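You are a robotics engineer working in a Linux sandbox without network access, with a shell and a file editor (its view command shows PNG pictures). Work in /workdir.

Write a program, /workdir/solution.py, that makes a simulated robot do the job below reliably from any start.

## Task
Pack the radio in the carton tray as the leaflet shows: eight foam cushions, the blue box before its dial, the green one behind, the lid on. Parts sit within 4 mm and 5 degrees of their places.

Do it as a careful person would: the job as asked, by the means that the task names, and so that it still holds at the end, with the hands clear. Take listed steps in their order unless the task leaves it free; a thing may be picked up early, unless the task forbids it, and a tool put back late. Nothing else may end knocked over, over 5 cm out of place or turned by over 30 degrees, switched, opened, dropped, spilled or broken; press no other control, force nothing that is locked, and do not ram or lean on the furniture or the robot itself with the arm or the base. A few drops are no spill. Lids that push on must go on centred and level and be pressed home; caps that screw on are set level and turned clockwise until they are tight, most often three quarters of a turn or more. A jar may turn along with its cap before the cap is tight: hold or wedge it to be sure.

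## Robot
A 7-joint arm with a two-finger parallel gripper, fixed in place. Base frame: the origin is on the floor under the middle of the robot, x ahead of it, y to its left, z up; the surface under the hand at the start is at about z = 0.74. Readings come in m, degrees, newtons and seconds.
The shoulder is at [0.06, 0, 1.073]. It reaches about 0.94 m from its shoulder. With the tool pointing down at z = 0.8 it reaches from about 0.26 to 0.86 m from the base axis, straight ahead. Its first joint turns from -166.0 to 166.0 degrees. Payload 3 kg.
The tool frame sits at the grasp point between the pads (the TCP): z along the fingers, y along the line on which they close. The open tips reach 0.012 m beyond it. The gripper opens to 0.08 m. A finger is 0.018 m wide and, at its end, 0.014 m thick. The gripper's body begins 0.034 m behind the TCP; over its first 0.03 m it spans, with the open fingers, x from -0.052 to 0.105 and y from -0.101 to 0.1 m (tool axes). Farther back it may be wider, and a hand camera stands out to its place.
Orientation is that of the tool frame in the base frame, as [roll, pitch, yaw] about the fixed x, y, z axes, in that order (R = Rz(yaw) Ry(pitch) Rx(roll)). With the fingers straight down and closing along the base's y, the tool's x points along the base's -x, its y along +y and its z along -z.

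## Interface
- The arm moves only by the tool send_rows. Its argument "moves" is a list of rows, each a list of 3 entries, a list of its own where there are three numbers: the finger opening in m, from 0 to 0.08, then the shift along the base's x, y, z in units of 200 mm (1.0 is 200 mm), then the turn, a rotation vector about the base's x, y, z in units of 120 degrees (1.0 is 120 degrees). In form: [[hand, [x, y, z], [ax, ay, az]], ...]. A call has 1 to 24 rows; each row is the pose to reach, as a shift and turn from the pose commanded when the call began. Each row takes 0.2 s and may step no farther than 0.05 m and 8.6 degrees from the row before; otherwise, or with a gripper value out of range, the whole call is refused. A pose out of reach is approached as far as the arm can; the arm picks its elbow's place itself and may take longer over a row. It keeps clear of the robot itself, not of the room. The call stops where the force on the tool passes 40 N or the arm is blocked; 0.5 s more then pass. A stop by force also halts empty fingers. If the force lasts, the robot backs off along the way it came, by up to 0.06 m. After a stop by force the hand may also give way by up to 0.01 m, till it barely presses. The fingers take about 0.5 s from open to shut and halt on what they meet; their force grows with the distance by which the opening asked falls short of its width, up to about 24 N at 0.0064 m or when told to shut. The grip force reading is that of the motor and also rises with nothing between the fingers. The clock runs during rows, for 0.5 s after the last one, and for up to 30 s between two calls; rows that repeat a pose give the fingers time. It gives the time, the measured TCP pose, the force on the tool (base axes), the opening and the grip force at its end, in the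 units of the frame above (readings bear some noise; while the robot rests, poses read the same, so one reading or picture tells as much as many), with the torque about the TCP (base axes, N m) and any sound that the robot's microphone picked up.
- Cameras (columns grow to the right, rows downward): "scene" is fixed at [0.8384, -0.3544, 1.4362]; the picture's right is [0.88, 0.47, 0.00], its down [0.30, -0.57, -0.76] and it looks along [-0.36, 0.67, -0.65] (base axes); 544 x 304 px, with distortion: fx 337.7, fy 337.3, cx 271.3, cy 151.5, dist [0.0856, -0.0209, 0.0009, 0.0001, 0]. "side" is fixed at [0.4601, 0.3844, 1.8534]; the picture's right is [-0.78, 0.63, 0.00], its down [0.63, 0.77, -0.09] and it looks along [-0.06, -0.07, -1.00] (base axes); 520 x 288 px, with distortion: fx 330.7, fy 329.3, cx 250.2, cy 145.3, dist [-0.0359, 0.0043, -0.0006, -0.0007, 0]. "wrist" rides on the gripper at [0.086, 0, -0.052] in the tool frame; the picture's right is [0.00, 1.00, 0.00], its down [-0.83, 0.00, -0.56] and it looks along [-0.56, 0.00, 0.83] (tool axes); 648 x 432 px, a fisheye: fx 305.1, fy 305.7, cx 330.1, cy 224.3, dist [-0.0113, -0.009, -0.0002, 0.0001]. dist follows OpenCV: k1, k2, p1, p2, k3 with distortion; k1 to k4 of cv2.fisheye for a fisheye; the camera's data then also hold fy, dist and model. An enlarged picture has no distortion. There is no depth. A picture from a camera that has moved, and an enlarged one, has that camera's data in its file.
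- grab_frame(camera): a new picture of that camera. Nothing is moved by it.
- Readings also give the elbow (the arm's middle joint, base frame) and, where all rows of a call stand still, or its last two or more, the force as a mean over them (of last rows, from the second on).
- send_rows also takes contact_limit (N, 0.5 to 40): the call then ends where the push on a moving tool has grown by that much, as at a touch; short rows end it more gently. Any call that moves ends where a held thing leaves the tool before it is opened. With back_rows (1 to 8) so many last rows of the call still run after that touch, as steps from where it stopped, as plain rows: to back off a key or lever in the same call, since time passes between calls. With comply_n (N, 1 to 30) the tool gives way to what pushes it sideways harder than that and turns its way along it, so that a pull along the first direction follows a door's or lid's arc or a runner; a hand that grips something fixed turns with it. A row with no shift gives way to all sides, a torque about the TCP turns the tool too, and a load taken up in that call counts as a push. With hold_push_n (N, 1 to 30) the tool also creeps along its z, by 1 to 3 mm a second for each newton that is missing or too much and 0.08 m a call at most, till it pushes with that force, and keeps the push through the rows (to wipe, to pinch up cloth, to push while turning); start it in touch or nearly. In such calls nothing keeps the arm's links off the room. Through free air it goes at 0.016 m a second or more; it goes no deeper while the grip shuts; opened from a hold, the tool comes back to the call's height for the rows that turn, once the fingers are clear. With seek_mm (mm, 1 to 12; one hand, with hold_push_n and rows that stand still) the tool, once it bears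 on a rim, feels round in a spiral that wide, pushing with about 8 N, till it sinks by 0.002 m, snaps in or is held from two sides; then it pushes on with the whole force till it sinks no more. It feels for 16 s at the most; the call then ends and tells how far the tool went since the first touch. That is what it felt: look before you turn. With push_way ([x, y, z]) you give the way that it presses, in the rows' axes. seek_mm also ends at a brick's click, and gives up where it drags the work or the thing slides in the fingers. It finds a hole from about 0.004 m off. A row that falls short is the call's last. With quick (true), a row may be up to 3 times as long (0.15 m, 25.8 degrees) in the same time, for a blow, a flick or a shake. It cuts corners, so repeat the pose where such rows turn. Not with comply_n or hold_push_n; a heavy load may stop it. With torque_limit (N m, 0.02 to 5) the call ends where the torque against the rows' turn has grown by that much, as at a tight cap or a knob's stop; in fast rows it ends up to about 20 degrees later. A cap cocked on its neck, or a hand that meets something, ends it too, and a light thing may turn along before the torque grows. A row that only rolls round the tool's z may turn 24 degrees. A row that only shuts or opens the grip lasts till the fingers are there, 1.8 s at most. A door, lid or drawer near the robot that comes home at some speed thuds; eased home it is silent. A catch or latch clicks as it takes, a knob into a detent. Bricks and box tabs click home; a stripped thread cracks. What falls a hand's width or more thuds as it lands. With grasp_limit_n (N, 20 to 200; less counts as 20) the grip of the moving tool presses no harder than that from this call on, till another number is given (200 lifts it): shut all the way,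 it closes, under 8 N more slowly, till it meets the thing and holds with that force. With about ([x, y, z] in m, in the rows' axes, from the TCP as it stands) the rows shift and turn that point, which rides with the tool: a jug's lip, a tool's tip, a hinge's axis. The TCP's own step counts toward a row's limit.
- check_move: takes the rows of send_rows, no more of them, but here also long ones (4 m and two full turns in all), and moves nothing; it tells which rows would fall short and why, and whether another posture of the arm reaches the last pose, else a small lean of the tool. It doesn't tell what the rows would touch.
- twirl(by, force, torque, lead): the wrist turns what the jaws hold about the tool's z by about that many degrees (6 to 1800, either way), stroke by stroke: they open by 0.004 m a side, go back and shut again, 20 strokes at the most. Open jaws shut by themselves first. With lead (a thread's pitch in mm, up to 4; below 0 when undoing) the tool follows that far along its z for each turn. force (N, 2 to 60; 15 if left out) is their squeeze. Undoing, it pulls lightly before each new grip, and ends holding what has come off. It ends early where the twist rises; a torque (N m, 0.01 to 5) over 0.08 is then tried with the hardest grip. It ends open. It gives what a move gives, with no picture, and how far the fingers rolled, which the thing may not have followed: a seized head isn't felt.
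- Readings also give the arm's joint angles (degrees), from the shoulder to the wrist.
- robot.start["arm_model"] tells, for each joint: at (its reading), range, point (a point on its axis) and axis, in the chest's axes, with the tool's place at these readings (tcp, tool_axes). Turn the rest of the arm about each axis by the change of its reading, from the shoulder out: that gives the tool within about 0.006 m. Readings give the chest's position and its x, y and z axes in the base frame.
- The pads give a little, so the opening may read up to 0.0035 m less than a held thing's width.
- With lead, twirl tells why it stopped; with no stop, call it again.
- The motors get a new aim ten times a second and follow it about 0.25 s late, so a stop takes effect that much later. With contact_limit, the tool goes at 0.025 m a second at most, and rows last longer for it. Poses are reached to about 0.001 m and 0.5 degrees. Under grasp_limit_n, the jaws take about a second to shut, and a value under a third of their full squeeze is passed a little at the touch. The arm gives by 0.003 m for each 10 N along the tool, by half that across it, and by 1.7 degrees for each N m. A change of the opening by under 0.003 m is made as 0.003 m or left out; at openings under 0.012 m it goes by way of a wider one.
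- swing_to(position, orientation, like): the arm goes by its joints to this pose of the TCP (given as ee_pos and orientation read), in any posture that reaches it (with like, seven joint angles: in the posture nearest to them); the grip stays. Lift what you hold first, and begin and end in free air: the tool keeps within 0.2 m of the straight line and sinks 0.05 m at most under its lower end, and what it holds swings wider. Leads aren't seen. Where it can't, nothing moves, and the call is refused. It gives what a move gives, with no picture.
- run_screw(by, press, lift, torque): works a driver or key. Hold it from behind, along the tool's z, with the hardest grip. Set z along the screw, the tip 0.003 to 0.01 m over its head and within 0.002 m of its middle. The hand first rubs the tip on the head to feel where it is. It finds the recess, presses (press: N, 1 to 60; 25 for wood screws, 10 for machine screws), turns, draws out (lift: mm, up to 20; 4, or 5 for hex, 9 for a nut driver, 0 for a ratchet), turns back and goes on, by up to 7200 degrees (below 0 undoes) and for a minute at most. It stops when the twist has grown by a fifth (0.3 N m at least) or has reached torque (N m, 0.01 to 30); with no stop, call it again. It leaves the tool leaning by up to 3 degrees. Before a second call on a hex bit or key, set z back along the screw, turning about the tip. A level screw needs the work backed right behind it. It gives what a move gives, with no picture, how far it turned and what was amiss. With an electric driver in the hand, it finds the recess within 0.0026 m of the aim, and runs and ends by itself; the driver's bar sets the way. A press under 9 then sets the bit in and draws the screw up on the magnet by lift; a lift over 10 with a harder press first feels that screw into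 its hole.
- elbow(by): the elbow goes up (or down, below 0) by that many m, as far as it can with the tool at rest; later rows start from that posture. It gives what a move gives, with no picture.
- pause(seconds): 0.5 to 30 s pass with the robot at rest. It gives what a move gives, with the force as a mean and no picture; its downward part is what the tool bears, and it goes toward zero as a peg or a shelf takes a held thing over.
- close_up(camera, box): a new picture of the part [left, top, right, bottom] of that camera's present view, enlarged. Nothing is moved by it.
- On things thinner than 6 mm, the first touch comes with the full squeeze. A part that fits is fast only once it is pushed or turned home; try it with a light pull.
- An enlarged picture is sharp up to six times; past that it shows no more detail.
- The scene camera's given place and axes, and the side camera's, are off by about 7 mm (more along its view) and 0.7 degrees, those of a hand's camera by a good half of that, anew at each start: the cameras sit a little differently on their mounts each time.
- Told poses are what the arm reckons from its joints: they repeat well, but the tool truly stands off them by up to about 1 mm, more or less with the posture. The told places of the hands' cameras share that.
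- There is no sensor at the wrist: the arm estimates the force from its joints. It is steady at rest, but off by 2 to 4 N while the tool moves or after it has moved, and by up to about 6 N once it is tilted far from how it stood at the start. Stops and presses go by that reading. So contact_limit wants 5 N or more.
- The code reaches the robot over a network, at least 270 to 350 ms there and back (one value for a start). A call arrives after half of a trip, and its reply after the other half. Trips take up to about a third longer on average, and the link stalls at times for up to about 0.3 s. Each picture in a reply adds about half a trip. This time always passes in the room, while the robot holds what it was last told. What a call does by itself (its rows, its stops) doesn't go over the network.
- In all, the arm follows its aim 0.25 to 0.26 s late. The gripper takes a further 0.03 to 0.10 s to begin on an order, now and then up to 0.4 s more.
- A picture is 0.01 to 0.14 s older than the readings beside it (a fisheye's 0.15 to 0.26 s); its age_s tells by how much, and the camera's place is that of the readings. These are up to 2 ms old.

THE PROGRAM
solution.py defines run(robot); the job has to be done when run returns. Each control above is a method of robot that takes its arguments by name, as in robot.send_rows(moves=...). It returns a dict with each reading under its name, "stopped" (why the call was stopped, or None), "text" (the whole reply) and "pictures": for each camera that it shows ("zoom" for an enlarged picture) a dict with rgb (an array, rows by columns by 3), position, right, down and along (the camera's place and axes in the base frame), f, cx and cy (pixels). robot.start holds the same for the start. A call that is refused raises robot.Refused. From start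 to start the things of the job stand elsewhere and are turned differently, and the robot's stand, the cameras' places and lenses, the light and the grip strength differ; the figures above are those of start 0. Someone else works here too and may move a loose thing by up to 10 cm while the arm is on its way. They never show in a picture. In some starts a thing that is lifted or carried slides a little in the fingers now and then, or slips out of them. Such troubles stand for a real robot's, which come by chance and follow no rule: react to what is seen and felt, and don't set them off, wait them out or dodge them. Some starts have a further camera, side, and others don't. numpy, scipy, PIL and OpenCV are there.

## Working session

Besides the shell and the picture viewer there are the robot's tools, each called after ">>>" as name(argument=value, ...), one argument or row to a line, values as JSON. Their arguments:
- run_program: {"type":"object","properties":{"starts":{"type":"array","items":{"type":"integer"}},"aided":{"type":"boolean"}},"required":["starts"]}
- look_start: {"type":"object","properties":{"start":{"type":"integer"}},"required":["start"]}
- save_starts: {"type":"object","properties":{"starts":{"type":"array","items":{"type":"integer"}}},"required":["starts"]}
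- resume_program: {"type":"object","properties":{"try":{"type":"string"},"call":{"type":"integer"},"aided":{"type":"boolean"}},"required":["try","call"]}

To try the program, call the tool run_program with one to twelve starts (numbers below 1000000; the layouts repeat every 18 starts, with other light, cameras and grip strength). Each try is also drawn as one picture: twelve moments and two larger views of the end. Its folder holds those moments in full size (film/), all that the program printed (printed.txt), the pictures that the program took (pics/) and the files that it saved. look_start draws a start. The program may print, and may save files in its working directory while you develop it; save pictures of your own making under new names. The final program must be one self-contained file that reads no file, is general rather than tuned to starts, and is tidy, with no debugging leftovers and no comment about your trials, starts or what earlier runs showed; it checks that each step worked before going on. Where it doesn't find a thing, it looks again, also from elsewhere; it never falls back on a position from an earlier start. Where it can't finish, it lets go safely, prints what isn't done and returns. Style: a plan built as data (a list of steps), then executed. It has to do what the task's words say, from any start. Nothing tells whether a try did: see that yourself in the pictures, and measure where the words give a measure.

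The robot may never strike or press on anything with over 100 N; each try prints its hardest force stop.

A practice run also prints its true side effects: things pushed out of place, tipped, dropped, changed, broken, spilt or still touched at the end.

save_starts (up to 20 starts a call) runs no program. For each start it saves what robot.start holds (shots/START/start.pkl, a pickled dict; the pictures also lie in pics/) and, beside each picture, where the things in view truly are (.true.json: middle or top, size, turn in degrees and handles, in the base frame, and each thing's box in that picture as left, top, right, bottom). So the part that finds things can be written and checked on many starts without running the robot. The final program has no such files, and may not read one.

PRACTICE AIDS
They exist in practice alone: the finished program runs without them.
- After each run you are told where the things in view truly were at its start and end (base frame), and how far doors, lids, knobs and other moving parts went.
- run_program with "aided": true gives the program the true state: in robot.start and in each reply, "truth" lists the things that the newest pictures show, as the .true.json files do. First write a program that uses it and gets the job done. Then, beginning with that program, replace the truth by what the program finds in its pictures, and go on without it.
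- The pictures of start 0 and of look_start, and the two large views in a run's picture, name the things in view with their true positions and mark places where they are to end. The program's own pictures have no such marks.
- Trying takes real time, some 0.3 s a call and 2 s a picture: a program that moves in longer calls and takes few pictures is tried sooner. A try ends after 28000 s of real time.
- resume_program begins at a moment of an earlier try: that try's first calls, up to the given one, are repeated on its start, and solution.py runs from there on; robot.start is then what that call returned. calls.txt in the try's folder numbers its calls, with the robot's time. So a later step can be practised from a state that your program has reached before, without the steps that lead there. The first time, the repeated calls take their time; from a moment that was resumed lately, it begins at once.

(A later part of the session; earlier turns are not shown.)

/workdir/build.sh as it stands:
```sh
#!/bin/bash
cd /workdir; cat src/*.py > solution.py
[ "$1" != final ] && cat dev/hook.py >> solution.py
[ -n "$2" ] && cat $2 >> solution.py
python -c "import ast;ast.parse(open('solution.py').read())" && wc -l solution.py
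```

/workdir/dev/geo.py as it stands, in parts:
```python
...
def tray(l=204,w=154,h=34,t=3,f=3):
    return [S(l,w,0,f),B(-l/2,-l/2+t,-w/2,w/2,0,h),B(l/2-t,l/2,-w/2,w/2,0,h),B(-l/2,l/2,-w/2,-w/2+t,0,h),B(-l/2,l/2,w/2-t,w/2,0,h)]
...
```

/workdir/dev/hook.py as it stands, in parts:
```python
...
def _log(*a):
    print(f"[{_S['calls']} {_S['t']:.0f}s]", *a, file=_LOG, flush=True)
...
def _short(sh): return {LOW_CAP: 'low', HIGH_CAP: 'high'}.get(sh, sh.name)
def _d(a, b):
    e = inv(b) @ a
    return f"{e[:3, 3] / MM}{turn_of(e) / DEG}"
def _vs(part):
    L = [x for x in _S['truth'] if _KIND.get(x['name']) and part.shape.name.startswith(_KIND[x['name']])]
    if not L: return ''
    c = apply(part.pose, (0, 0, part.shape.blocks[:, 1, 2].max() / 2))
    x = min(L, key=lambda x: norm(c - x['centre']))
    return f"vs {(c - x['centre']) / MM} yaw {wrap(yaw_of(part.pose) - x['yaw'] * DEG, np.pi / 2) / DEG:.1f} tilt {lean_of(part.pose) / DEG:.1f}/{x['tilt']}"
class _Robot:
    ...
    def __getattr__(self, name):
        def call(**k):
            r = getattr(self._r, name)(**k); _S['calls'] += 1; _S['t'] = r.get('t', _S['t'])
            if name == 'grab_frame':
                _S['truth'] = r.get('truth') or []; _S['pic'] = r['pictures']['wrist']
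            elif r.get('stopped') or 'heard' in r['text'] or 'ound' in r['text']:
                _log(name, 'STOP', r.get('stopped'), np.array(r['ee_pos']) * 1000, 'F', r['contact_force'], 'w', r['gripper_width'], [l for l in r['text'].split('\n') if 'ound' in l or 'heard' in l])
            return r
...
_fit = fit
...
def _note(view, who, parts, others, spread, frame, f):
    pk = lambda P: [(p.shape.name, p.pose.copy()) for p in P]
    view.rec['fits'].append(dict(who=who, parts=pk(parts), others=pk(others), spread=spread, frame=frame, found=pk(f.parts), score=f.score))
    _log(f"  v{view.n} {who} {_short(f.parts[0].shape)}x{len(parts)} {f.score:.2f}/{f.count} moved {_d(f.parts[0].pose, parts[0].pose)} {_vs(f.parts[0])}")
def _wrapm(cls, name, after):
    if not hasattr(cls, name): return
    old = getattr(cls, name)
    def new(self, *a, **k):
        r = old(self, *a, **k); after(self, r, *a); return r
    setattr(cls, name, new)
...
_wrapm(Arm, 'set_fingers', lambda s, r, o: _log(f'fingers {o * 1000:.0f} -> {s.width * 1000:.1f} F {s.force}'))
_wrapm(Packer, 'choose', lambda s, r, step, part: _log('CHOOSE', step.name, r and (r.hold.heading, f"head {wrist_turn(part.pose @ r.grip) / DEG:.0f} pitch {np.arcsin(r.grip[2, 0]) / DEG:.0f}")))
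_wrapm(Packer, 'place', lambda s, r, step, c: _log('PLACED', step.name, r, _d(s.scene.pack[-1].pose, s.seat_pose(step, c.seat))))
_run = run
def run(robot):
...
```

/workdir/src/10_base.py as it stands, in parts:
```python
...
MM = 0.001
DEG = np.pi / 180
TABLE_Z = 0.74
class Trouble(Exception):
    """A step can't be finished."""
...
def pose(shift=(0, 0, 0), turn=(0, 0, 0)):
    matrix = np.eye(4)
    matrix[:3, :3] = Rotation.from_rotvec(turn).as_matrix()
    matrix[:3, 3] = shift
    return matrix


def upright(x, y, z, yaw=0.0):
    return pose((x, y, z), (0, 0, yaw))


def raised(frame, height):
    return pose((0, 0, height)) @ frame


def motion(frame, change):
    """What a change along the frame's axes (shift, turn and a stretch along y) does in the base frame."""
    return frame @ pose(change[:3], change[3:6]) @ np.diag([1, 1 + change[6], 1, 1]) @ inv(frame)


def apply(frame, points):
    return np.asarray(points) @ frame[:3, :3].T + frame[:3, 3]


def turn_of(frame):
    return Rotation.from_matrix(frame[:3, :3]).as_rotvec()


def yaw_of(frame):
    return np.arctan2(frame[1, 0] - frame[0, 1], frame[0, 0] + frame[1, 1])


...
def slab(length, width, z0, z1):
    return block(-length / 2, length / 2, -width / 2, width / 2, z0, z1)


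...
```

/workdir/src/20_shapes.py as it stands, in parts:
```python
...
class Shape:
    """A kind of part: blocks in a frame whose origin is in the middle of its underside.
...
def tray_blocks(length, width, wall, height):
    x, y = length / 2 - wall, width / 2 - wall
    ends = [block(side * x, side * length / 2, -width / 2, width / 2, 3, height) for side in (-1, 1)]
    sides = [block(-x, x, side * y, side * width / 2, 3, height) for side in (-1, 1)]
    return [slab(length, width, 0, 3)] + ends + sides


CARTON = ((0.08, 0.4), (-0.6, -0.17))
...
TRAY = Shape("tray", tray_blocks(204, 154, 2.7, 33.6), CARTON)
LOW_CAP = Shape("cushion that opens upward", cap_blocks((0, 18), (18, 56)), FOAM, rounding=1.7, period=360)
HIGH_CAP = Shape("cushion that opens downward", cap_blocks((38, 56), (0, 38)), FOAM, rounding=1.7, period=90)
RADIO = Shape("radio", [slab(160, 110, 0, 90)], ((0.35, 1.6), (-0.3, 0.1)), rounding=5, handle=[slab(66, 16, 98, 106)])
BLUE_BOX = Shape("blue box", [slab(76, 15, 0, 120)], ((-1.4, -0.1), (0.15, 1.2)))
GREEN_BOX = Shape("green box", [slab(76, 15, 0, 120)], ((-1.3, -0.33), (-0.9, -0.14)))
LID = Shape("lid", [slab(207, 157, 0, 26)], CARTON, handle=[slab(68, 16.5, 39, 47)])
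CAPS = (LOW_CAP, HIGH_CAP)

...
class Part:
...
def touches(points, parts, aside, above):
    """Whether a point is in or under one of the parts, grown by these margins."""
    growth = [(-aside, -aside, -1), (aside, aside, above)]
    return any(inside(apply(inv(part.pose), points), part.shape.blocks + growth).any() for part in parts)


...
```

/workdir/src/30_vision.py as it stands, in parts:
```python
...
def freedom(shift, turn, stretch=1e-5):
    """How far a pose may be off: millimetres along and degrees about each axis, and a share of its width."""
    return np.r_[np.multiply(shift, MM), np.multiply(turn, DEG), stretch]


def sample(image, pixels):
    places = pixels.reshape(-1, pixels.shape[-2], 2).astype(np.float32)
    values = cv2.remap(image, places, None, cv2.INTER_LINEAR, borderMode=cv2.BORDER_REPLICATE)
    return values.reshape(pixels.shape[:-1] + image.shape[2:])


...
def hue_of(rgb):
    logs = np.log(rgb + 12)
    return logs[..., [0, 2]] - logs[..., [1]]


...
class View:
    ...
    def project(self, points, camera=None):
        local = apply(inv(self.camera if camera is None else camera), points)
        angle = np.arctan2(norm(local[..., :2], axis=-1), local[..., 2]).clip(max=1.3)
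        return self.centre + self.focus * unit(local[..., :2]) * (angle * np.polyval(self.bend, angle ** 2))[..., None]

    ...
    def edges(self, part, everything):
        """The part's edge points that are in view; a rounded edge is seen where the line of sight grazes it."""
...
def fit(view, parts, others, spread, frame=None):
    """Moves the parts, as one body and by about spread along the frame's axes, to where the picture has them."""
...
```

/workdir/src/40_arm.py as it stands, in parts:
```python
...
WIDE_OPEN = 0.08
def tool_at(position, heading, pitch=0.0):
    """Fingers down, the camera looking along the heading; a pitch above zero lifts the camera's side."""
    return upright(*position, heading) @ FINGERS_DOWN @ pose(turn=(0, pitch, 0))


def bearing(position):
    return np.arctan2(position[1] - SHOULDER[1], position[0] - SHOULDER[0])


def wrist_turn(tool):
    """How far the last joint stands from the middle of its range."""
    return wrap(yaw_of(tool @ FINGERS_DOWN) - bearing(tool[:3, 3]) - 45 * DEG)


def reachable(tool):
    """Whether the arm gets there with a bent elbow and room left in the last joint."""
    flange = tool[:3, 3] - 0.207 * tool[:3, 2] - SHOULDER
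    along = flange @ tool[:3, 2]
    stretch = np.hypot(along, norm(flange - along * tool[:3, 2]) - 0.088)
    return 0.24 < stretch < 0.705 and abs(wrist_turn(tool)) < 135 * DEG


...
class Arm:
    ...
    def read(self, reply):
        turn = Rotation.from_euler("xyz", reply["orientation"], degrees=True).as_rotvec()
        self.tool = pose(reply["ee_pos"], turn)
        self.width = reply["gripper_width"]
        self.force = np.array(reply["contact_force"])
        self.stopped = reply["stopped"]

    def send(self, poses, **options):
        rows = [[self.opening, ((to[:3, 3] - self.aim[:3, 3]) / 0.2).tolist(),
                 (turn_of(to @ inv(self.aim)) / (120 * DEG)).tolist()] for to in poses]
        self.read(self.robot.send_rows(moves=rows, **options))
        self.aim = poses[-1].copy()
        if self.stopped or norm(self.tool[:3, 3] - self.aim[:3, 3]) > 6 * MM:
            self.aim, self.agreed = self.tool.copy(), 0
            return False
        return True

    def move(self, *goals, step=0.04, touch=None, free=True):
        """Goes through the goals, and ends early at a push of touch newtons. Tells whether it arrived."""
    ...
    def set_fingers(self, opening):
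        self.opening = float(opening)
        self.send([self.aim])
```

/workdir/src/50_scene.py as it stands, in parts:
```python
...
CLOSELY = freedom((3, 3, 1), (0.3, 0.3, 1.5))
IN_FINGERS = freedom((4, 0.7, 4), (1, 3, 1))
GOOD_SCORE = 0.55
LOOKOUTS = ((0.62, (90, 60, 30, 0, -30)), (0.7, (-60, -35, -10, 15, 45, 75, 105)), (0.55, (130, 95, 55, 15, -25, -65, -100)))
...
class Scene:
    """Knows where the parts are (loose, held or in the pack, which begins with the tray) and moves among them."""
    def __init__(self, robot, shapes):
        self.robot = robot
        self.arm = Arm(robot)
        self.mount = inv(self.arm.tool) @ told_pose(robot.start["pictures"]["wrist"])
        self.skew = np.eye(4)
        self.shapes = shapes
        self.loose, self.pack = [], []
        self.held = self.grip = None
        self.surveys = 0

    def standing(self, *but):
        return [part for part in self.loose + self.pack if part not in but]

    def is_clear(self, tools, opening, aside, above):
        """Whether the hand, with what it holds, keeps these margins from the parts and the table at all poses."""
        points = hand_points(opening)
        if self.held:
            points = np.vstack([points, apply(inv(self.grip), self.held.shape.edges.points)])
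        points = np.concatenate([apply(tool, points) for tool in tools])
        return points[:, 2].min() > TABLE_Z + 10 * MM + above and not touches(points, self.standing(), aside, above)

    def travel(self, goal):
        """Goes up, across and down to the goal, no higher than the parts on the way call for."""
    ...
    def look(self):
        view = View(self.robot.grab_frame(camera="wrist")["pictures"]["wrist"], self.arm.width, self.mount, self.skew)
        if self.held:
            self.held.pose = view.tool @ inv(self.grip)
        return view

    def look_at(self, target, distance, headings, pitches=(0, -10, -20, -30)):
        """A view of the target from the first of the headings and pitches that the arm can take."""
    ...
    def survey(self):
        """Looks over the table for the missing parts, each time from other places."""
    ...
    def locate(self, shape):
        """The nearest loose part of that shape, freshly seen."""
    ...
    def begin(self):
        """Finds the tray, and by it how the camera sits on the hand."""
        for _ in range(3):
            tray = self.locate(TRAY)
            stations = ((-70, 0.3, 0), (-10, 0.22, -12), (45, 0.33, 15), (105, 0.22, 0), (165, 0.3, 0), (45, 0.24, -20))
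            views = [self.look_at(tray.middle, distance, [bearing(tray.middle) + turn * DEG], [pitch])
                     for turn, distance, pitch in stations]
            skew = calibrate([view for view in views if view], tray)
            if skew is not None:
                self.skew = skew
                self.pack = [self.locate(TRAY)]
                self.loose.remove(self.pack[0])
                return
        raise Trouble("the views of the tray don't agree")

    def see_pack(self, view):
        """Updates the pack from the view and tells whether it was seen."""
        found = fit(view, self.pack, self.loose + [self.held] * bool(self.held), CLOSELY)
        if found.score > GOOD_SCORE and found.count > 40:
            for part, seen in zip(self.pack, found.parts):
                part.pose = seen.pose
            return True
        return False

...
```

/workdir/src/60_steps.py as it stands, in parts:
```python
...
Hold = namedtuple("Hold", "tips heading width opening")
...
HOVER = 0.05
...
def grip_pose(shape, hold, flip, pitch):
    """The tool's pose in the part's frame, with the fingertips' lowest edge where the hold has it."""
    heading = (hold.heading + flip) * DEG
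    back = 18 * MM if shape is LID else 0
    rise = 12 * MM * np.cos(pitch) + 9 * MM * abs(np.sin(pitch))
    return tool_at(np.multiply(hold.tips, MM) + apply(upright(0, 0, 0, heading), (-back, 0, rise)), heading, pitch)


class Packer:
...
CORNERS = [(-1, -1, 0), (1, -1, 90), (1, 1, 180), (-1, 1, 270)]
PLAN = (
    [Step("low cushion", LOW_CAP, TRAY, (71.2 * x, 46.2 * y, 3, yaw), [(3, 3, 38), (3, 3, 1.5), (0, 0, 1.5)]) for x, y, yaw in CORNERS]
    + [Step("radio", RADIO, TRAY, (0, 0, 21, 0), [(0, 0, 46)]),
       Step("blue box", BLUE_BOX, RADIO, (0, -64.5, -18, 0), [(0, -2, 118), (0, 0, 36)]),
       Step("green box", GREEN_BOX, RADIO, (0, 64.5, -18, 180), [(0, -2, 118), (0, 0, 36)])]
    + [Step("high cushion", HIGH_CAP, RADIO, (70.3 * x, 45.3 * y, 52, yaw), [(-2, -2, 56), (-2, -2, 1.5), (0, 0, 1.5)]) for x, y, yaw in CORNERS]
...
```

```bash
cd /workdir && cat > dev/x2.py <<'E'
def _run(robot):
    pk = Packer(robot, PLAN); sc = pk.scene; arm = pk.arm
    sc.survey()
    sc.skew = pose(np.array([-0.45,-1.47,-5.0])*MM, np.array([0.24,-0.32,-0.33])*DEG)
    W = Hold((10, -19, 38), 0, 18, 30); H = Hold((4, 0, 41), 0, 56, 68)
    def watch(tag, n=5):
        out = []
        for i in range(n):
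            r = robot.pause(seconds=0.5); arm.read(r); out.append(f"{r['gripper_width']*1000:.1f}/{r['gripper_force']}")
        _log('X', tag, ' '.join(out))
    def down(shape, hold):
        part = sc.locate(shape)
        grip = [g for g in (grip_pose(shape, hold, f, 0) for f in (0, 180)) if reachable(part.pose @ g)][0]
        arm.opening = hold.opening * MM
        sc.travel(raised(part.pose @ grip, HOVER))
        part.pose = fit(sc.look(), [part], sc.standing(part), CLOSELY).parts[0].pose
        g = upright(*part.pose[:3, 3], yaw_of(part.pose)) @ grip
        arm.move(raised(g, 0.02)); arm.move(g, touch=8)
        return part, g, grip
    part, g, grip = down(LOW_CAP, W)
    for ask in (19, 16, 13, 10, 0, 13, 16, 30):
        arm.set_fingers(ask * MM); watch(f'low {ask} ({arm.width*1000:.1f})')
    arm.move(raised(g, 0.06))
    radio = sc.locate(RADIO)
    part, g, grip = down(HIGH_CAP, H)
    for ask in (57, 54, 51, 48, 44, 38, 32, 0, 35, 44, 50, 68, 46, 68, 0):
        arm.set_fingers(ask * MM); watch(f'high {ask} ({arm.width*1000:.1f})', 4)
    sc.loose.remove(part); sc.held, sc.grip = part, grip
    arm.move(raised(g, 0.03), step=0.015, free=False)
    seats = [upright(*radio.pose[:3,3], yaw_of(radio.pose)) @ upright(70.3*x*MM, 45.3*y*MM, 52*MM, yaw*DEG) for x, y, yaw in CORNERS]
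    seat = min([s for s in seats if reachable(s @ grip)], key=lambda s: norm(s[:2, 3]))
    sc.travel(seat @ pose((-0.002, -0.002, 0.05)) @ grip); sc.look()
    arm.move(seat @ pose((-0.002, -0.002, -0.002)) @ grip, touch=6, free=False); _log('X nominal: stop at', _d(arm.tool @ inv(grip), seat)); sc.look()
    arm.move(seat @ pose((-0.002, -0.002, 0.05)) @ grip, seat @ pose((-0.002, -0.008, 0.05)) @ grip, free=False)
    arm.move(seat @ pose((-0.002, -0.008, -0.002)) @ grip, touch=6, free=False); _log('X offset: stop at', _d(arm.tool @ inv(grip), seat)); sc.look()
    rows = []
    for ask, y in ((27, -5.5), (33, -4.5), (39, -3.3), (45, -2.2), (51, -1), (56, 0)):
        arm.opening = ask * MM if ask > 27 else 0.0
        arm.send([seat @ pose((0, y * MM, 0.0005)) @ grip]); _log('X', ask, arm.width, arm.force)
    sc.look(); arm.set_fingers(0.068); sc.held = None
    arm.move(raised(arm.aim, 0.05)); v = sc.look()
    f = _fit(v, [Part(HIGH_CAP, seat)], sc.standing(), CLOSELY); _log('X end', f.score, _d(f.parts[0].pose, seat))
E
./build.sh dev dev/x2.py
```

```text
937 solution.py
```

>>> run_program(
  starts=[0],
  aided=true,
)

```text
start 0: the program ran to its end; ended at 287 s after 168 calls; force stops 0; side effects: none; picture: runs/012_start0/film.png
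truly, at the start (base frame, m): shallow carton tray middle [0.51, 0.381, 0.757], turned 83.0 degrees; foam cushion cap middle [0.125, 0.545, 0.777], turned -43.0 degrees; foam cushion cap middle [0.192, 0.483, 0.777], turned 47.0 degrees; foam cushion cap middle [0.26, 0.421, 0.777], turned 137.0 degrees; foam cushion cap middle [0.328, 0.494, 0.777], turned -133.0 degrees; foam cushion cap middle [0.26, 0.556, 0.777], turned 179.0 degrees; foam cushion cap middle [0.193, 0.619, 0.777], turned -87.0 degrees; foam cushion cap middle [0.328, 0.63, 0.777], turned 5.0 degrees; foam cushion cap middle [0.396, 0.567, 0.777], turned 91.0 degrees; red table radio middle [0.565, 0.143, 0.802], turned 37.0 degrees; blue lead box middle [0.682, 0.042, 0.811], turned 44.0 degrees; green aerial box middle [0.712, 0.01, 0.811], turned 44.0 degrees; carton lid with a handle middle [0.757, 0.224, 0.773], turned -46.0 degrees; board for foam cushions middle [0.274, 0.571, 0.744], turned -43.0 degrees; leaflet for the packed radio middle [0.694, 0.586, 0.873], turned -46.0 degrees
truly, at the end (base frame, m): shallow carton tray middle [0.51, 0.381, 0.757], turned 83.0 degrees; foam cushion cap middle [0.125, 0.545, 0.777], turned -43.0 degrees; foam cushion cap middle [0.192, 0.483, 0.777], turned 47.0 degrees; foam cushion cap middle [0.261, 0.422, 0.777], turned 137.0 degrees; foam cushion cap middle [0.328, 0.494, 0.777], turned -133.0 degrees; foam cushion cap middle [0.479, 0.139, 0.83], turned -53.0 degrees; foam cushion cap middle [0.192, 0.619, 0.777], turned -74.0 degrees; foam cushion cap middle [0.328, 0.63, 0.777], turned 16.0 degrees; foam cushion cap middle [0.395, 0.567, 0.777], turned 85.0 degrees; red table radio middle [0.565, 0.143, 0.802], turned 37.0 degrees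; blue lead box middle [0.682, 0.042, 0.811], turned 44.0 degrees; green aerial box middle [0.712, 0.01, 0.811], turned 44.0 degrees; carton lid with a handle middle [0.757, 0.224, 0.773], turned -46.0 degrees; board for the radio middle [0.71, 0.165, 0.755], turned -46.0 degrees
```

```bash
cd /workdir && grep -E " X |END|STOP|Error" runs/012_start0/log.txt | cut -c1-170
```

```text
[23 73s] X low 19 (18.9) 18.9/0.1 18.9/0.0 18.9/0.0 18.9/0.1 18.9/0.1
[29 81s] X low 16 (16.8) 17.0/2.8 16.3/0.6 16.3/1.3 16.1/0.9 16.1/1.0
[35 90s] X low 13 (13.8) 13.8/1.9 13.8/2.1 13.8/2.3 13.8/2.3 13.8/2.5
[41 98s] X low 10 (11.5) 11.5/5.8 11.5/5.8 11.5/5.2 11.5/5.2 11.5/5.3
[47 106s] X low 0 (8.5) 8.3/23.9 8.3/24.0 8.3/24.3 8.3/24.4 8.3/23.7
[53 114s] X low 13 (12.9) 13.8/1.8 13.8/2.3 13.8/3.0 13.8/2.7 13.8/2.0
[59 123s] X low 16 (16.8) 16.6/1.0 16.6/1.6 16.6/1.4 16.6/2.6 16.3/1.5
[65 131s] X low 30 (29.7) 29.7/0.0 29.7/0.1 29.7/0.0 29.7/0.1 29.7/0.1
[80 160s] X high 57 (56.6) 56.6/0.1 56.6/0.0 56.6/0.1 56.6/0.1
[85 167s] X high 54 (54.3) 54.1/0.7 54.3/2.4 54.3/1.9 54.3/1.4
[86 168s] send_rows STOP stopped in row 1: the held thing left the tool; the commanded pose is now the measured one [264.1 553.8 801.6] F [0.1, 0.2, 2.9] w 0.0499 []
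[90 174s] X high 51 (49.9) 49.9/0.7 50.4/2.3 50.1/2.0 50.1/1.9
[91 176s] send_rows STOP stopped in row 1: the held thing left the tool; the commanded pose is now the measured one [264.1 553.8 801.8] F [0.4, 0.7, 1.7] w 0.0483 []
[95 181s] X high 48 (48.3) 47.8/1.6 47.8/0.9 48.1/1.6 48.3/2.4
[96 182s] send_rows STOP stopped in row 1: the held thing left the tool; the commanded pose is now the measured one [264.1 553.8 802.3] F [0.4, 0.5, 1.7] w 0.0439 []
[100 188s] X high 44 (43.9) 44.6/2.0 44.6/1.7 44.6/1.7 44.6/2.1
[101 189s] send_rows STOP stopped in row 1: the held thing left the tool; the commanded pose is now the measured one [264.2 553.9 802.7] F [0.1, 1.0, 1.5] w 0.0386 []
[105 195s] X high 38 (38.6) 37.5/0.4 39.1/4.3 39.1/3.8 39.1/4.5
[110 202s] X high 32 (34.5) 34.0/7.1 34.0/7.1 34.0/7.0 34.0/6.9
[115 209s] X high 0 (27.1) 26.9/22.2 26.9/22.6 26.9/22.4 26.9/22.4
[120 216s] X high 35 (36.1) 36.1/5.7 36.1/5.7 36.1/5.0 36.1/5.0
[125 224s] X high 44 (44.6) 44.9/2.7 44.4/2.0 44.4/1.6 44.4/1.6
[130 231s] X high 50 (49.9) 50.6/1.5 50.4/1.0 50.8/2.3 50.8/1.8
[135 238s] X high 68 (67.9) 67.9/0.0 67.9/0.1 67.9/0.0 67.9/0.1
[140 244s] X high 46 (46.7) 46.5/1.9 46.7/1.9 46.7/2.4 46.7/2.5
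[145 251s] X high 68 (68.5) 68.5/0.0 68.5/0.0 68.5/0.0 68.5/0.0
[150 258s] X high 0 (28.3) 26.9/21.9 26.9/21.8 26.9/21.0 26.9/21.5
[154 267s] send_rows STOP stopped in row 1: the force on the tool changed by as much as was asked; the commanded pose now lies on the row's line, as far along as the tool
[154 267s] X nominal: stop at [-1.8 -1.7 40.6][ 0.  -0.1  0.2]
[157 272s] send_rows STOP stopped in row 3: the force on the tool changed by as much as was asked; the commanded pose now lies on the row's line, as far along as the tool
[157 272s] X offset: stop at [-1.8 -8.4  2.3][-0.1 -0.1 -0.3]
[159 274s] X 27 0.0269 [-1.4  2.9  5.2]
[160 277s] X 33 0.0345 [-0.5  1.7  3.4]
[161 278s] X 39 0.0396 [-1.   1.7  1.1]
[162 280s] X 45 0.0446 [-1.7  1.4  1.2]
[163 282s] X 51 0.0513 [-1.1  2.   0.8]
[164 283s] X 56 0.0564 [-1.4  1.   0.2]
[168 286s] X end 0.5275808956271795 [-3.3  0.7  0.3][-0.3 -0.4  2.2]
[168 286s] END real 341 cpu 36
```

```bash
cd /workdir && python - <<'E'
s=open('src/40_arm.py').read()
s=s.replace('''    def send(self, poses, **options):
        rows = [[self.opening, ((to[:3, 3] - self.aim[:3, 3]) / 0.2).tolist(),
                 (turn_of(to @ inv(self.aim)) / (120 * DEG)).tolist()] for to in poses]
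''','''    def send(self, poses, openings=None, **options):
        openings = [self.opening] * len(poses) if openings is None else openings
        rows = [[float(opening), ((to[:3, 3] - self.aim[:3, 3]) / 0.2).tolist(),
                 (turn_of(to @ inv(self.aim)) / (120 * DEG)).tolist()] for to, opening in zip(poses, openings)]
        self.opening = openings[-1]
''')
s=s.replace('''        self.opening = float(opening)
        self.send([self.aim])
''','''        self.send([self.aim], [opening])

    def ease_fingers(self, opening, goal):
        """Opens the fingers bit by bit on the short way to the goal."""
        shares = np.linspace(0, 1, 7)[1:]
        self.send([self.aim + share * (pose(goal[:3, 3] - self.aim[:3, 3]) @ self.aim - self.aim) for share in shares],
                  self.width + shares * (opening - self.width))

''')
open('src/40_arm.py','w').write(s)

s=open('src/20_shapes.py').read()
s=s.replace("side * length / 2, -width / 2, width / 2, 3, height)","side * length / 2, -width / 2, width / 2, 3.7, height)").replace("side * width / 2, 3, height)","side * width / 2, 3.7, height)").replace("slab(length, width, 0, 3)","slab(length, width, 0, 3.7)")
s=s.replace("CAPS = (LOW_CAP","RACK = Shape(\"rack\", [slab(76, 40, 0, 22)], CARTON)\nCAPS = (LOW_CAP")
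open('src/20_shapes.py','w').write(s)

s=open('src/10_base.py').read()
s=s.replace('''def motion(''','''def levelled(frame, height):
    return upright(*frame[:2, 3], height, yaw_of(frame))


def motion(''')
open('src/10_base.py','w').write(s)

s=open('src/50_scene.py').read()
s=s.replace('''IN_FINGERS = freedom((4, 0.7, 4), (1, 3, 1))
''','''ON_TABLE = freedom((3, 3, 0.7), (0.15, 0.15, 1.5))
IN_FINGERS = freedom((3, 1.2, 3), (1, 2.5, 1), 0.015)
''')
s=s.replace("self.loose, self.pack = [], []\n        self.held = self.grip = None","self.loose, self.pack, self.racks = [], [], []\n        self.held = self.grip = self.grip_width = None")
s=s.replace("not touches(points, self.standing(), aside, above)","not touches(points, self.standing() + self.racks, aside, above)")
s=s.replace('''                self.pack = [self.locate(TRAY)]
                self.loose.remove(self.pack[0])
                return
''','''                tray = self.locate(TRAY)
                tray.pose = levelled(tray.pose, TABLE_Z)
                self.loose.remove(tray)
                self.pack = [tray]
                return
''')
a=s.index('    def see_pack(')
s=s[:a]+'''    def squashed(self, view):
        """The held part as the fingers squash it: it shrinks as a whole along the line on which they close."""
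        share = min((self.arm.width + 0.3 * MM) / self.grip_width, 1)
        return Part(self.held.shape, view.tool @ np.diag([1, share, 1, 1]) @ inv(self.grip))

    def see_held(self, view):
        """Updates the grip from the view and tells whether the held part was seen."""
        found = fit(view, [self.squashed(view)], self.standing(), IN_FINGERS, view.tool)
        if found.score > GOOD_SCORE:
            self.grip = self.grip @ inv(pose(found.change[:3], found.change[3:6]))
            self.held.pose = view.tool @ inv(self.grip)
        return found.score > GOOD_SCORE

    def see_pack(self, view):
        """Updates the pack's place from the view and tells whether it was seen."""
        middle = raised(self.pack[0].pose, np.mean([part.middle[2] for part in self.pack]) - TABLE_Z)
        others = self.loose + ([self.squashed(view)] if self.held else [])
        found = fit(view, self.pack, others, ON_TABLE, middle)
        if found.score < GOOD_SCORE or found.count < 50:
            return False
        for part in self.pack:
            part.pose = motion(middle, found.change * (1, 1, 0, 0, 0, 1, 0)) @ part.pose
        return True


'''
open('src/50_scene.py','w').write(s)
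E
cat > src/60_steps.py <<'E'
# ---------------------------------------------------------------- picking and placing

# In millimetres and degrees in the part's frame: where the fingertips go and their heading; the width that they
# meet, their opening beside it and, for foam, the one that holds it lightly; how far off its seat it is lowered.
Hold = namedtuple("Hold", "tips heading width opening light aside", defaults=[None, (0, 0)])
HOLDS = {
    LOW_CAP: [Hold((10, -19, 38), 0, 18, 30, 15, (3, 2)), Hold((-19, 10, 38), 90, 18, 30, 15, (2, 3))],
    HIGH_CAP: [Hold((2, 0, 41), 0, 56, 68, 49, (-2.5, -7.5)), Hold((0, 2, 41), 90, 56, 68, 49, (-7.5, -2.5))],
    RADIO: [Hold((0, 0, 93), 0, 16, 34)],
    BLUE_BOX: [Hold((0, 0, 109), 0, 15, 27)],
    GREEN_BOX: [Hold((0, 0, 109), 0, 15, 27)],
    LID: [Hold((0, 0, 31), 0, 16.5, 36)],
}
HOVER = 0.05

Seat = namedtuple("Seat", "shape base place stops slack")
Choice = namedtuple("Choice", "hold grip turn")


def grip_pose(shape, hold, flip, pitch):
    """The tool's pose in the part's frame, with the fingertips' lowest edge where the hold has it."""
    heading = (hold.heading + flip) * DEG
    back = 18 * MM if shape is LID else 0
    rise = 12 * MM * np.cos(pitch) + 9 * MM * abs(np.sin(pitch))
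    return tool_at(np.multiply(hold.tips, MM) + apply(upright(0, 0, 0, heading), (-back, 0, rise)), heading, pitch)


class Packer:
    def __init__(self, robot, shapes):
        self.scene = Scene(robot, shapes)
        self.arm = self.scene.arm

    def seat_pose(self, seat, turn=0, offset=(0, 0, 0)):
        base = next(part for part in self.scene.pack if part.shape is seat.base)
        x, y, z, yaw = seat.place
        return (base.pose @ upright(x * MM, y * MM, z * MM, yaw * DEG) @ pose(np.multiply(offset, MM))
                @ upright(0, 0, 0, turn * DEG))

    def choose(self, seat, place):
        """The most upright grip with which the hand can both take the part from its place and seat it."""
        options = []
        turns = (0,) if seat.shape in CAPS else (0, 180)
        for hold, flip, pitch, turn in itertools.product(HOLDS[seat.shape], (0, 180), range(-35, 36, 5), turns):
            grip = grip_pose(seat.shape, hold, flip, pitch * DEG)
            ends = [place @ grip, self.seat_pose(seat, turn) @ grip]
            cost = abs(pitch) + sum(abs(wrist_turn(end) + 30 * DEG) for end in ends) / DEG / 40
            options.append((cost, ends, Choice(hold, grip, turn)))
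        for _, ends, choice in sorted(options, key=lambda option: option[0]):
            if all(reachable(raised(end, height)) for end in ends for height in (0, 0.14)):
                if self.scene.is_clear(ends, choice.hold.opening * MM, 1.5 * MM, 0.5 * MM):
                    return choice
        return None

    def drag_closer(self, part):
        """Presses the shut fingertips on a flat part that is too far off and draws it towards the robot."""
        scene, arm = self.scene, self.arm
        obstacles = scene.standing(part) + scene.racks
        options = []
        for slant, distance in itertools.product(np.arange(-45, 46, 15) * DEG, np.arange(0.03, 0.101, 0.01)):
            way = apply(upright(0, 0, 0, bearing(part.middle) + slant), (-1, 0, 0))
            outline = apply(part.pose, part.shape.edges.points)
            if not any(touches(outline + share * distance * way, obstacles, 6 * MM, 0) for share in (0.5, 1)):
                options.append((distance * np.cos(slant), distance, way))
        for _, distance, way in sorted(options, key=lambda option: -option[0]):
            inset = min((part.shape.size[:2] / 2 - 15 * MM) / (abs(way @ part.pose[:3, :2]) + 1e-6))
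            spot_on_top = apply(part.pose, (0, 0, part.shape.size[2])) + inset * way
            for pitch in np.arange(0, -26, -5) * DEG:
                rise = 12 * MM * np.cos(pitch) - 9 * MM * np.sin(pitch)
                touch = tool_at(spot_on_top + (0, 0, rise), bearing(spot_on_top), pitch)
                if reachable(raised(touch, 0.03)) and reachable(touch) and scene.is_clear([raised(touch, 3 * MM)], 0, MM, 0):
                    arm.opening = 0
                    scene.travel(raised(touch, 0.02))
                    if not arm.move(raised(touch, -8 * MM), touch=6):
                        pressed = raised(arm.aim, -2 * MM)
                        arm.move(pressed, pose(distance * way) @ pressed, step=0.008, free=False)
                        part.pose = pose(distance * way) @ part.pose
                    arm.opening = WIDE_OPEN / 2
                    arm.move(raised(arm.aim, 0.03))
                    return
        raise Trouble(f"the {part.shape.name} is out of reach")

    def pick(self, part, choice):
        scene, arm = self.scene, self.arm
        arm.opening = choice.hold.opening * MM
        if not scene.travel(raised(part.pose @ choice.grip, HOVER)):
            return False
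        found = fit(scene.look(), [part], scene.standing(part), CLOSELY)
        if found.score < GOOD_SCORE:
            return False
        part.pose = found.parts[0].pose
        grasp = levelled(part.pose, part.pose[2, 3]) @ choice.grip
        if arm.move(raised(grasp, 0.025)) and arm.move(grasp, touch=8):
            arm.set_fingers(0)
            if 0.35 < arm.width / MM / choice.hold.width < 1.2:
                scene.loose.remove(part)
                scene.held, scene.grip, scene.grip_width = part, inv(part.pose) @ arm.tool, choice.hold.width * MM
                if part.shape in (BLUE_BOX, GREEN_BOX):
                    scene.racks.append(Part(RACK, raised(part.pose, -2 * MM)))
                arm.move(raised(arm.aim, 0.035), step=0.012, free=False)
                return True
        arm.set_fingers(choice.hold.opening * MM)
        arm.move(raised(arm.aim, HOVER))
        return False

    def observe(self):
        """Looks at the held part and at the pack; tells whether the part is still in the fingers."""
        view = self.scene.look()
        if self.arm.width < 4 * MM:
            return False
        self.scene.see_held(view)
        self.scene.see_pack(view)
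        return True

    def lower(self, seat, choice):
        """Takes the held part down to its seat, looking at each stop; tells whether it got there."""
        scene, arm = self.scene, self.arm

        def tool_for(height):
            return self.seat_pose(seat, choice.turn, (*choice.hold.aside, height)) @ scene.grip

        scene.travel(tool_for(seat.stops[0]))
        for _ in range(4):
            for height, next_height in zip(seat.stops, seat.stops[1:] + (-1.5,)):
                if not self.observe():
                    return False
                arm.move(tool_for(height), free=False)
                if not arm.move(tool_for(next_height), touch=7, free=False):
                    break
            if arm.tool[2, 3] < tool_for(4)[2, 3]:
                return True
            arm.move(raised(arm.aim, tool_for(seat.stops[0])[2, 3] - arm.aim[2, 3]), step=0.02, free=False)
        return False

    def settle(self, seat, choice):
        """Lets a cushion swell in the fingers on its seat, then slides it home in that light grip."""
        scene, arm = self.scene, self.arm
        arm.ease_fingers(choice.hold.light * MM, self.seat_pose(seat, 0, np.r_[np.clip(choice.hold.aside, -2.5, 3), 0]) @ scene.grip)
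        self.observe()
        shift = self.seat_pose(seat) @ inv(levelled(scene.held.pose, self.seat_pose(seat)[2, 3]))
        goal = shift @ raised(scene.held.pose @ scene.grip, 0.3 * MM)
        for _ in range(3):
            if arm.move(goal, step=0.002, free=False):
                break

    def let_go(self, opening):
        scene, arm = self.scene, self.arm
        arm.set_fingers(opening)
        part, scene.held = scene.held, None
        part.pose = arm.tool @ inv(scene.grip)
        scene.loose.append(part)
        arm.move(raised(arm.aim, HOVER), step=0.02)
        return part

    def is_seated(self, part, seat, turn):
        scene = self.scene
        view = scene.look()
        scene.see_pack(view)
        found = fit(view, [part], scene.standing(part), CLOSELY)
        if found.score < GOOD_SCORE:
            return False
        part.pose = found.parts[0].pose
        error = inv(self.seat_pose(seat, turn)) @ part.pose
        off = apply(error, (0, 0, part.shape.size[2] / 2)) - (0, 0, part.shape.size[2] / 2)
        return norm(off[:2]) < seat.slack * MM and abs(off[2]) < 3 * MM and norm(turn_of(error)) < 3.5 * DEG

    def find_tray(self):
        self.scene.begin()

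    def find_dial(self):
        """Turns the radio's frame so that its dial, the long side that isn't red, faces along -y."""
        scene = self.scene
        radio = next(part for part in scene.pack if part.shape is RADIO)
        panel = np.mgrid[-65:65:27j, -55.5:-55.5:1j, 45:80:8j].reshape(3, -1).T * MM
        for distance in (0.3, 0.25, 0.35):
            redness = []
            for side in (radio.pose, radio.pose @ upright(0, 0, 0, np.pi)):
                points = apply(side, panel)
                headings = yaw_of(side) + np.array([90, 70, 110, 50, 130]) * DEG
                view = scene.look_at(points.mean(axis=0), distance, headings, (-15, -5))
                if view and scene.see_pack(view):
                    redness.append(np.median(hue_of(sample(view.rgb, view.project(points)))[:, 0]))
            print("redness", redness)
            if len(redness) == 2 and abs(redness[0] - redness[1]) > 0.15:
                radio.pose = radio.pose @ upright(0, 0, 0, np.pi * (redness[0] > redness[1]))
                return
        raise Trouble("the radio's dial can't be told from its back")

    def pack(self, seat):
        scene = self.scene
        for _ in range(6):
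            part = scene.locate(seat.shape)
            choice = self.choose(seat, part.pose)
            if not choice:
                self.drag_closer(part)
            elif self.pick(part, choice):
                if self.observe() and self.lower(seat, choice) and choice.hold.light:
                    self.settle(seat, choice)
                if self.arm.width > 4 * MM and self.arm.tool[2, 3] > (self.seat_pose(seat, choice.turn) @ scene.grip)[2, 3] + 6 * MM:
                    raise Trouble(f"the {seat.shape.name} doesn't go into its seat")
                part = self.let_go(choice.hold.opening * MM)
                if self.is_seated(part, seat, choice.turn):
                    part.pose = levelled(part.pose, self.seat_pose(seat)[2, 3])
                    scene.loose.remove(part)
                    scene.pack.append(part)
                    return
        raise Trouble(f"the {seat.shape.name} could not be packed")


# ---------------------------------------------------------------- the plan

Step = namedtuple("Step", "name action arguments", defaults=[()])
CORNERS = [(-1, -1, 0), (1, -1, 90), (1, 1, 180), (-1, 1, 270)]
PLAN = [
    Step("find the tray", Packer.find_tray),
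    *[Step(f"low cushion {number}", Packer.pack, [Seat(LOW_CAP, TRAY, (71.3 * x, 46.3 * y, 3.7, yaw), (37,), 1.8)])
      for number, (x, y, yaw) in enumerate(CORNERS, 1)],
    Step("radio", Packer.pack, [Seat(RADIO, TRAY, (0, 0, 21.7, 0), (46,), 3)]),
    Step("find the dial", Packer.find_dial),
    Step("blue box", Packer.pack, [Seat(BLUE_BOX, RADIO, (0, -64.5, -18, 0), (116, 36), 3)]),
    Step("green box", Packer.pack, [Seat(GREEN_BOX, RADIO, (0, 64.5, -18, 180), (116, 36), 3)]),
    *[Step(f"high cushion {number}", Packer.pack, [Seat(HIGH_CAP, RADIO, (70.1 * x, 45.1 * y, 52, yaw), (46,), 2)])
      for number, (x, y, yaw) in enumerate(CORNERS, 1)],
    Step("lid", Packer.pack, [Seat(LID, RADIO, (0, 0, 84.7, 0), (31,), 3.5)]),
]


def run(robot):
    packer = Packer(robot, [TRAY] + [seat.shape for step in PLAN for seat in step.arguments])
    for number, step in enumerate(PLAN):
        try:
            step.action(packer, *step.arguments)
        except Trouble as trouble:
            print(f"Stopped because {trouble}. Not done:", ", ".join(step.name for step in PLAN[number:]))
            return
E
python - <<'E'
s=open('/workdir/dev/hook.py').read()
a=s.index("_wrapm(Packer, 'choose'"); b=s.index("_run = run")
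s=s[:a]+'''_wrapm(Packer, 'choose', lambda s, r, seat, place: _log('CHOOSE', _short(seat.shape), seat.place, r and (r.hold.heading, f"head {wrist_turn(place @ r.grip) / DEG:.0f} pitch {np.arcsin(r.grip[2, 0]) / DEG:.0f}")))
_wrapm(Packer, 'is_seated', lambda s, r, part, seat, turn: _log('SEATED', _short(seat.shape), r, _d(part.pose, s.seat_pose(seat, turn))))
_wrapm(Packer, 'lower', lambda s, r, seat, c: _log('lower', r, _d(s.arm.tool @ inv(s.scene.grip), s.seat_pose(seat, c.turn)), s.arm.force))
_wrapm(Packer, 'drag_closer', lambda s, r, p: _log('DRAGGED', p.pose[:3, 3] * 1000, s.arm.force))
'''+s[b:]
s=s.replace("""_log(name, 'STOP', r.get('stopped'), np""","""_log(name, 'STOP', (r.get('stopped') or '').split(';')[0].replace('the force on the tool changed by as much as was asked','touch').replace('stopped in ',''), np""")
s=s.replace('''moved {_d(f.parts[0].pose, parts[0].pose)} {_vs''','''moved {_d(f.parts[0].pose, parts[0].pose) if frame is None else str(f.change[:3] / MM) + str(f.change[3:6] / DEG) + f"{f.change[6] * 100:.0f}"} {_vs''')
s=s.replace("""    c = apply(part.pose, (0, 0, part.shape.blocks[:, 1, 2].max() / 2))
""","""    if _S.get('scene') and _S['scene'].held and abs(np.linalg.det(part.pose) - 1) > 1e-3: return ''
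    c = apply(part.pose, (0, 0, part.shape.blocks[:, 1, 2].max() / 2))
""").replace("_run = run","_wrapm(Scene, 'look', lambda s, r: _S.update(scene=s))\n_run = run")
open('/workdir/dev/hook.py','w').write(s)
E
./build.sh
```

```text
1024 solution.py
```

>>> run_program(
  starts=[0,7],
  aided=true,
)

```text
start 0: the program ran to its end; ended at 320 s after 149 calls; force stops 0; side effects: none; picture: runs/013_start0/film.png
truly, at the start (base frame, m): shallow carton tray middle [0.51, 0.381, 0.757], turned 83.0 degrees; foam cushion cap middle [0.125, 0.545, 0.777], turned -43.0 degrees; foam cushion cap middle [0.192, 0.483, 0.777], turned 47.0 degrees; foam cushion cap middle [0.26, 0.421, 0.777], turned 137.0 degrees; foam cushion cap middle [0.328, 0.494, 0.777], turned -133.0 degrees; foam cushion cap middle [0.26, 0.556, 0.777], turned 179.0 degrees; foam cushion cap middle [0.193, 0.619, 0.777], turned -87.0 degrees; foam cushion cap middle [0.328, 0.63, 0.777], turned 5.0 degrees; foam cushion cap middle [0.396, 0.567, 0.777], turned 91.0 degrees; red table radio middle [0.565, 0.143, 0.802], turned 37.0 degrees; blue lead box middle [0.682, 0.042, 0.811], turned 44.0 degrees; green aerial box middle [0.712, 0.01, 0.811], turned 44.0 degrees; carton lid with a handle middle [0.757, 0.224, 0.773], turned -46.0 degrees; board for foam cushions middle [0.274, 0.571, 0.744], turned -43.0 degrees; leaflet for the packed radio middle [0.694, 0.586, 0.873], turned -46.0 degrees
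truly, at the end (base frame, m): shallow carton tray middle [0.512, 0.38, 0.757], turned 83.0 degrees; foam cushion cap middle [0.476, 0.456, 0.772], turned -97.0 degrees; foam cushion cap middle [0.566, 0.444, 0.772], turned 173.0 degrees; foam cushion cap middle [0.548, 0.304, 0.772], turned 83.0 degrees; foam cushion cap middle [0.458, 0.316, 0.772], turned -7.0 degrees; foam cushion cap middle [0.26, 0.556, 0.777], turned 162.0 degrees; foam cushion cap middle [0.193, 0.619, 0.777], turned -118.0 degrees; foam cushion cap middle [0.328, 0.63, 0.777], turned 37.0 degrees; foam cushion cap middle [0.396, 0.567, 0.777], turned 103.0 degrees; red table radio middle [0.512, 0.379, 0.815], turned 83.0 degrees; blue lead box middle [0.578, 0.372, 0.804], turned 83.0 degrees; green aerial box middle [0.712, 0.01, 0.811], turned 44.0 degrees; carton lid with a handle middle [0.757, 0.224, 0.773], turned -46.0 degrees; leaflet for the packed radio middle [0.694, 0.586, 0.873], turned -46.0 degrees; board for the radio middle [0.71, 0.165, 0.755], turned -46.0 degrees; board for foam cushions middle [0.274, 0.571, 0.744], turned -43.0 degrees
redness [np.float32(0.009408593), np.float32(0.69142926)]
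Stopped because the blue box is out of reach. Not done: blue box, green box, high cushion 1, high cushion 2, high cushion 3, high cushion 4, lid

start 7: the program ran to its end; ended at 230 s after 113 calls; force stops 0; side effects: cushion is still touched; picture: runs/013_start7/film.png
truly, at the start (base frame, m): shallow carton tray middle [0.612, 0.395, 0.757], turned 29.0 degrees; foam cushion cap middle [0.258, 0.552, 0.777], turned -37.0 degrees; foam cushion cap middle [0.332, 0.496, 0.777], turned 53.0 degrees; foam cushion cap middle [0.405, 0.441, 0.777], turned 143.0 degrees; foam cushion cap middle [0.465, 0.52, 0.777], turned -127.0 degrees; foam cushion cap middle [0.392, 0.576, 0.777], turned -175.0 degrees; foam cushion cap middle [0.319, 0.631, 0.777], turned -81.0 degrees; foam cushion cap middle [0.452, 0.655, 0.777], turned 11.0 degrees; foam cushion cap middle [0.526, 0.6, 0.777], turned 97.0 degrees; red table radio middle [0.766, 0.1, 0.802], turned -50.0 degrees; blue lead box middle [0.842, 0.01, 0.811], turned 40.0 degrees; green aerial box middle [0.87, -0.024, 0.811], turned 40.0 degrees; carton lid with a handle middle [0.927, 0.187, 0.773], turned -50.0 degrees
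truly, at the end (base frame, m): shallow carton tray middle [0.615, 0.397, 0.757], turned 28.0 degrees; foam cushion cap middle [0.657, 0.466, 0.763], turned -150.0 degrees; foam cushion cap middle [0.698, 0.389, 0.772], turned 118.0 degrees; foam cushion cap middle [0.574, 0.323, 0.772], turned 28.0 degrees; foam cushion cap middle [0.653, 0.462, 0.811], turned -153.0 degrees; foam cushion cap middle [0.392, 0.576, 0.777], turned 168.0 degrees; foam cushion cap middle [0.319, 0.631, 0.777], turned -118.0 degrees; foam cushion cap middle [0.452, 0.655, 0.777], turned 46.0 degrees; foam cushion cap middle [0.526, 0.6, 0.777], turned 112.0 degrees; red table radio middle [0.766, 0.1, 0.802], turned -50.0 degrees; blue lead box middle [0.842, 0.01, 0.811], turned 40.0 degrees; green aerial box middle [0.87, -0.024, 0.811], turned 40.0 degrees; carton lid with a handle middle [0.927, 0.187, 0.773], turned -50.0 degrees; leaflet for the packed radio middle [0.858, 0.57, 0.873], turned -45.0 degrees; board for foam cushions middle [0.404, 0.592, 0.744], turned -37.0 degrees; board for the radio middle [0.877, 0.131, 0.755], turned -50.0 degrees
Stopped because the cushion that opens upward doesn't go into its seat. Not done: low cushion 3, low cushion 4, radio, find the dial, blue box, green box, high cushion 1, high cushion 2, high cushion 3, high cushion 4, lid
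```

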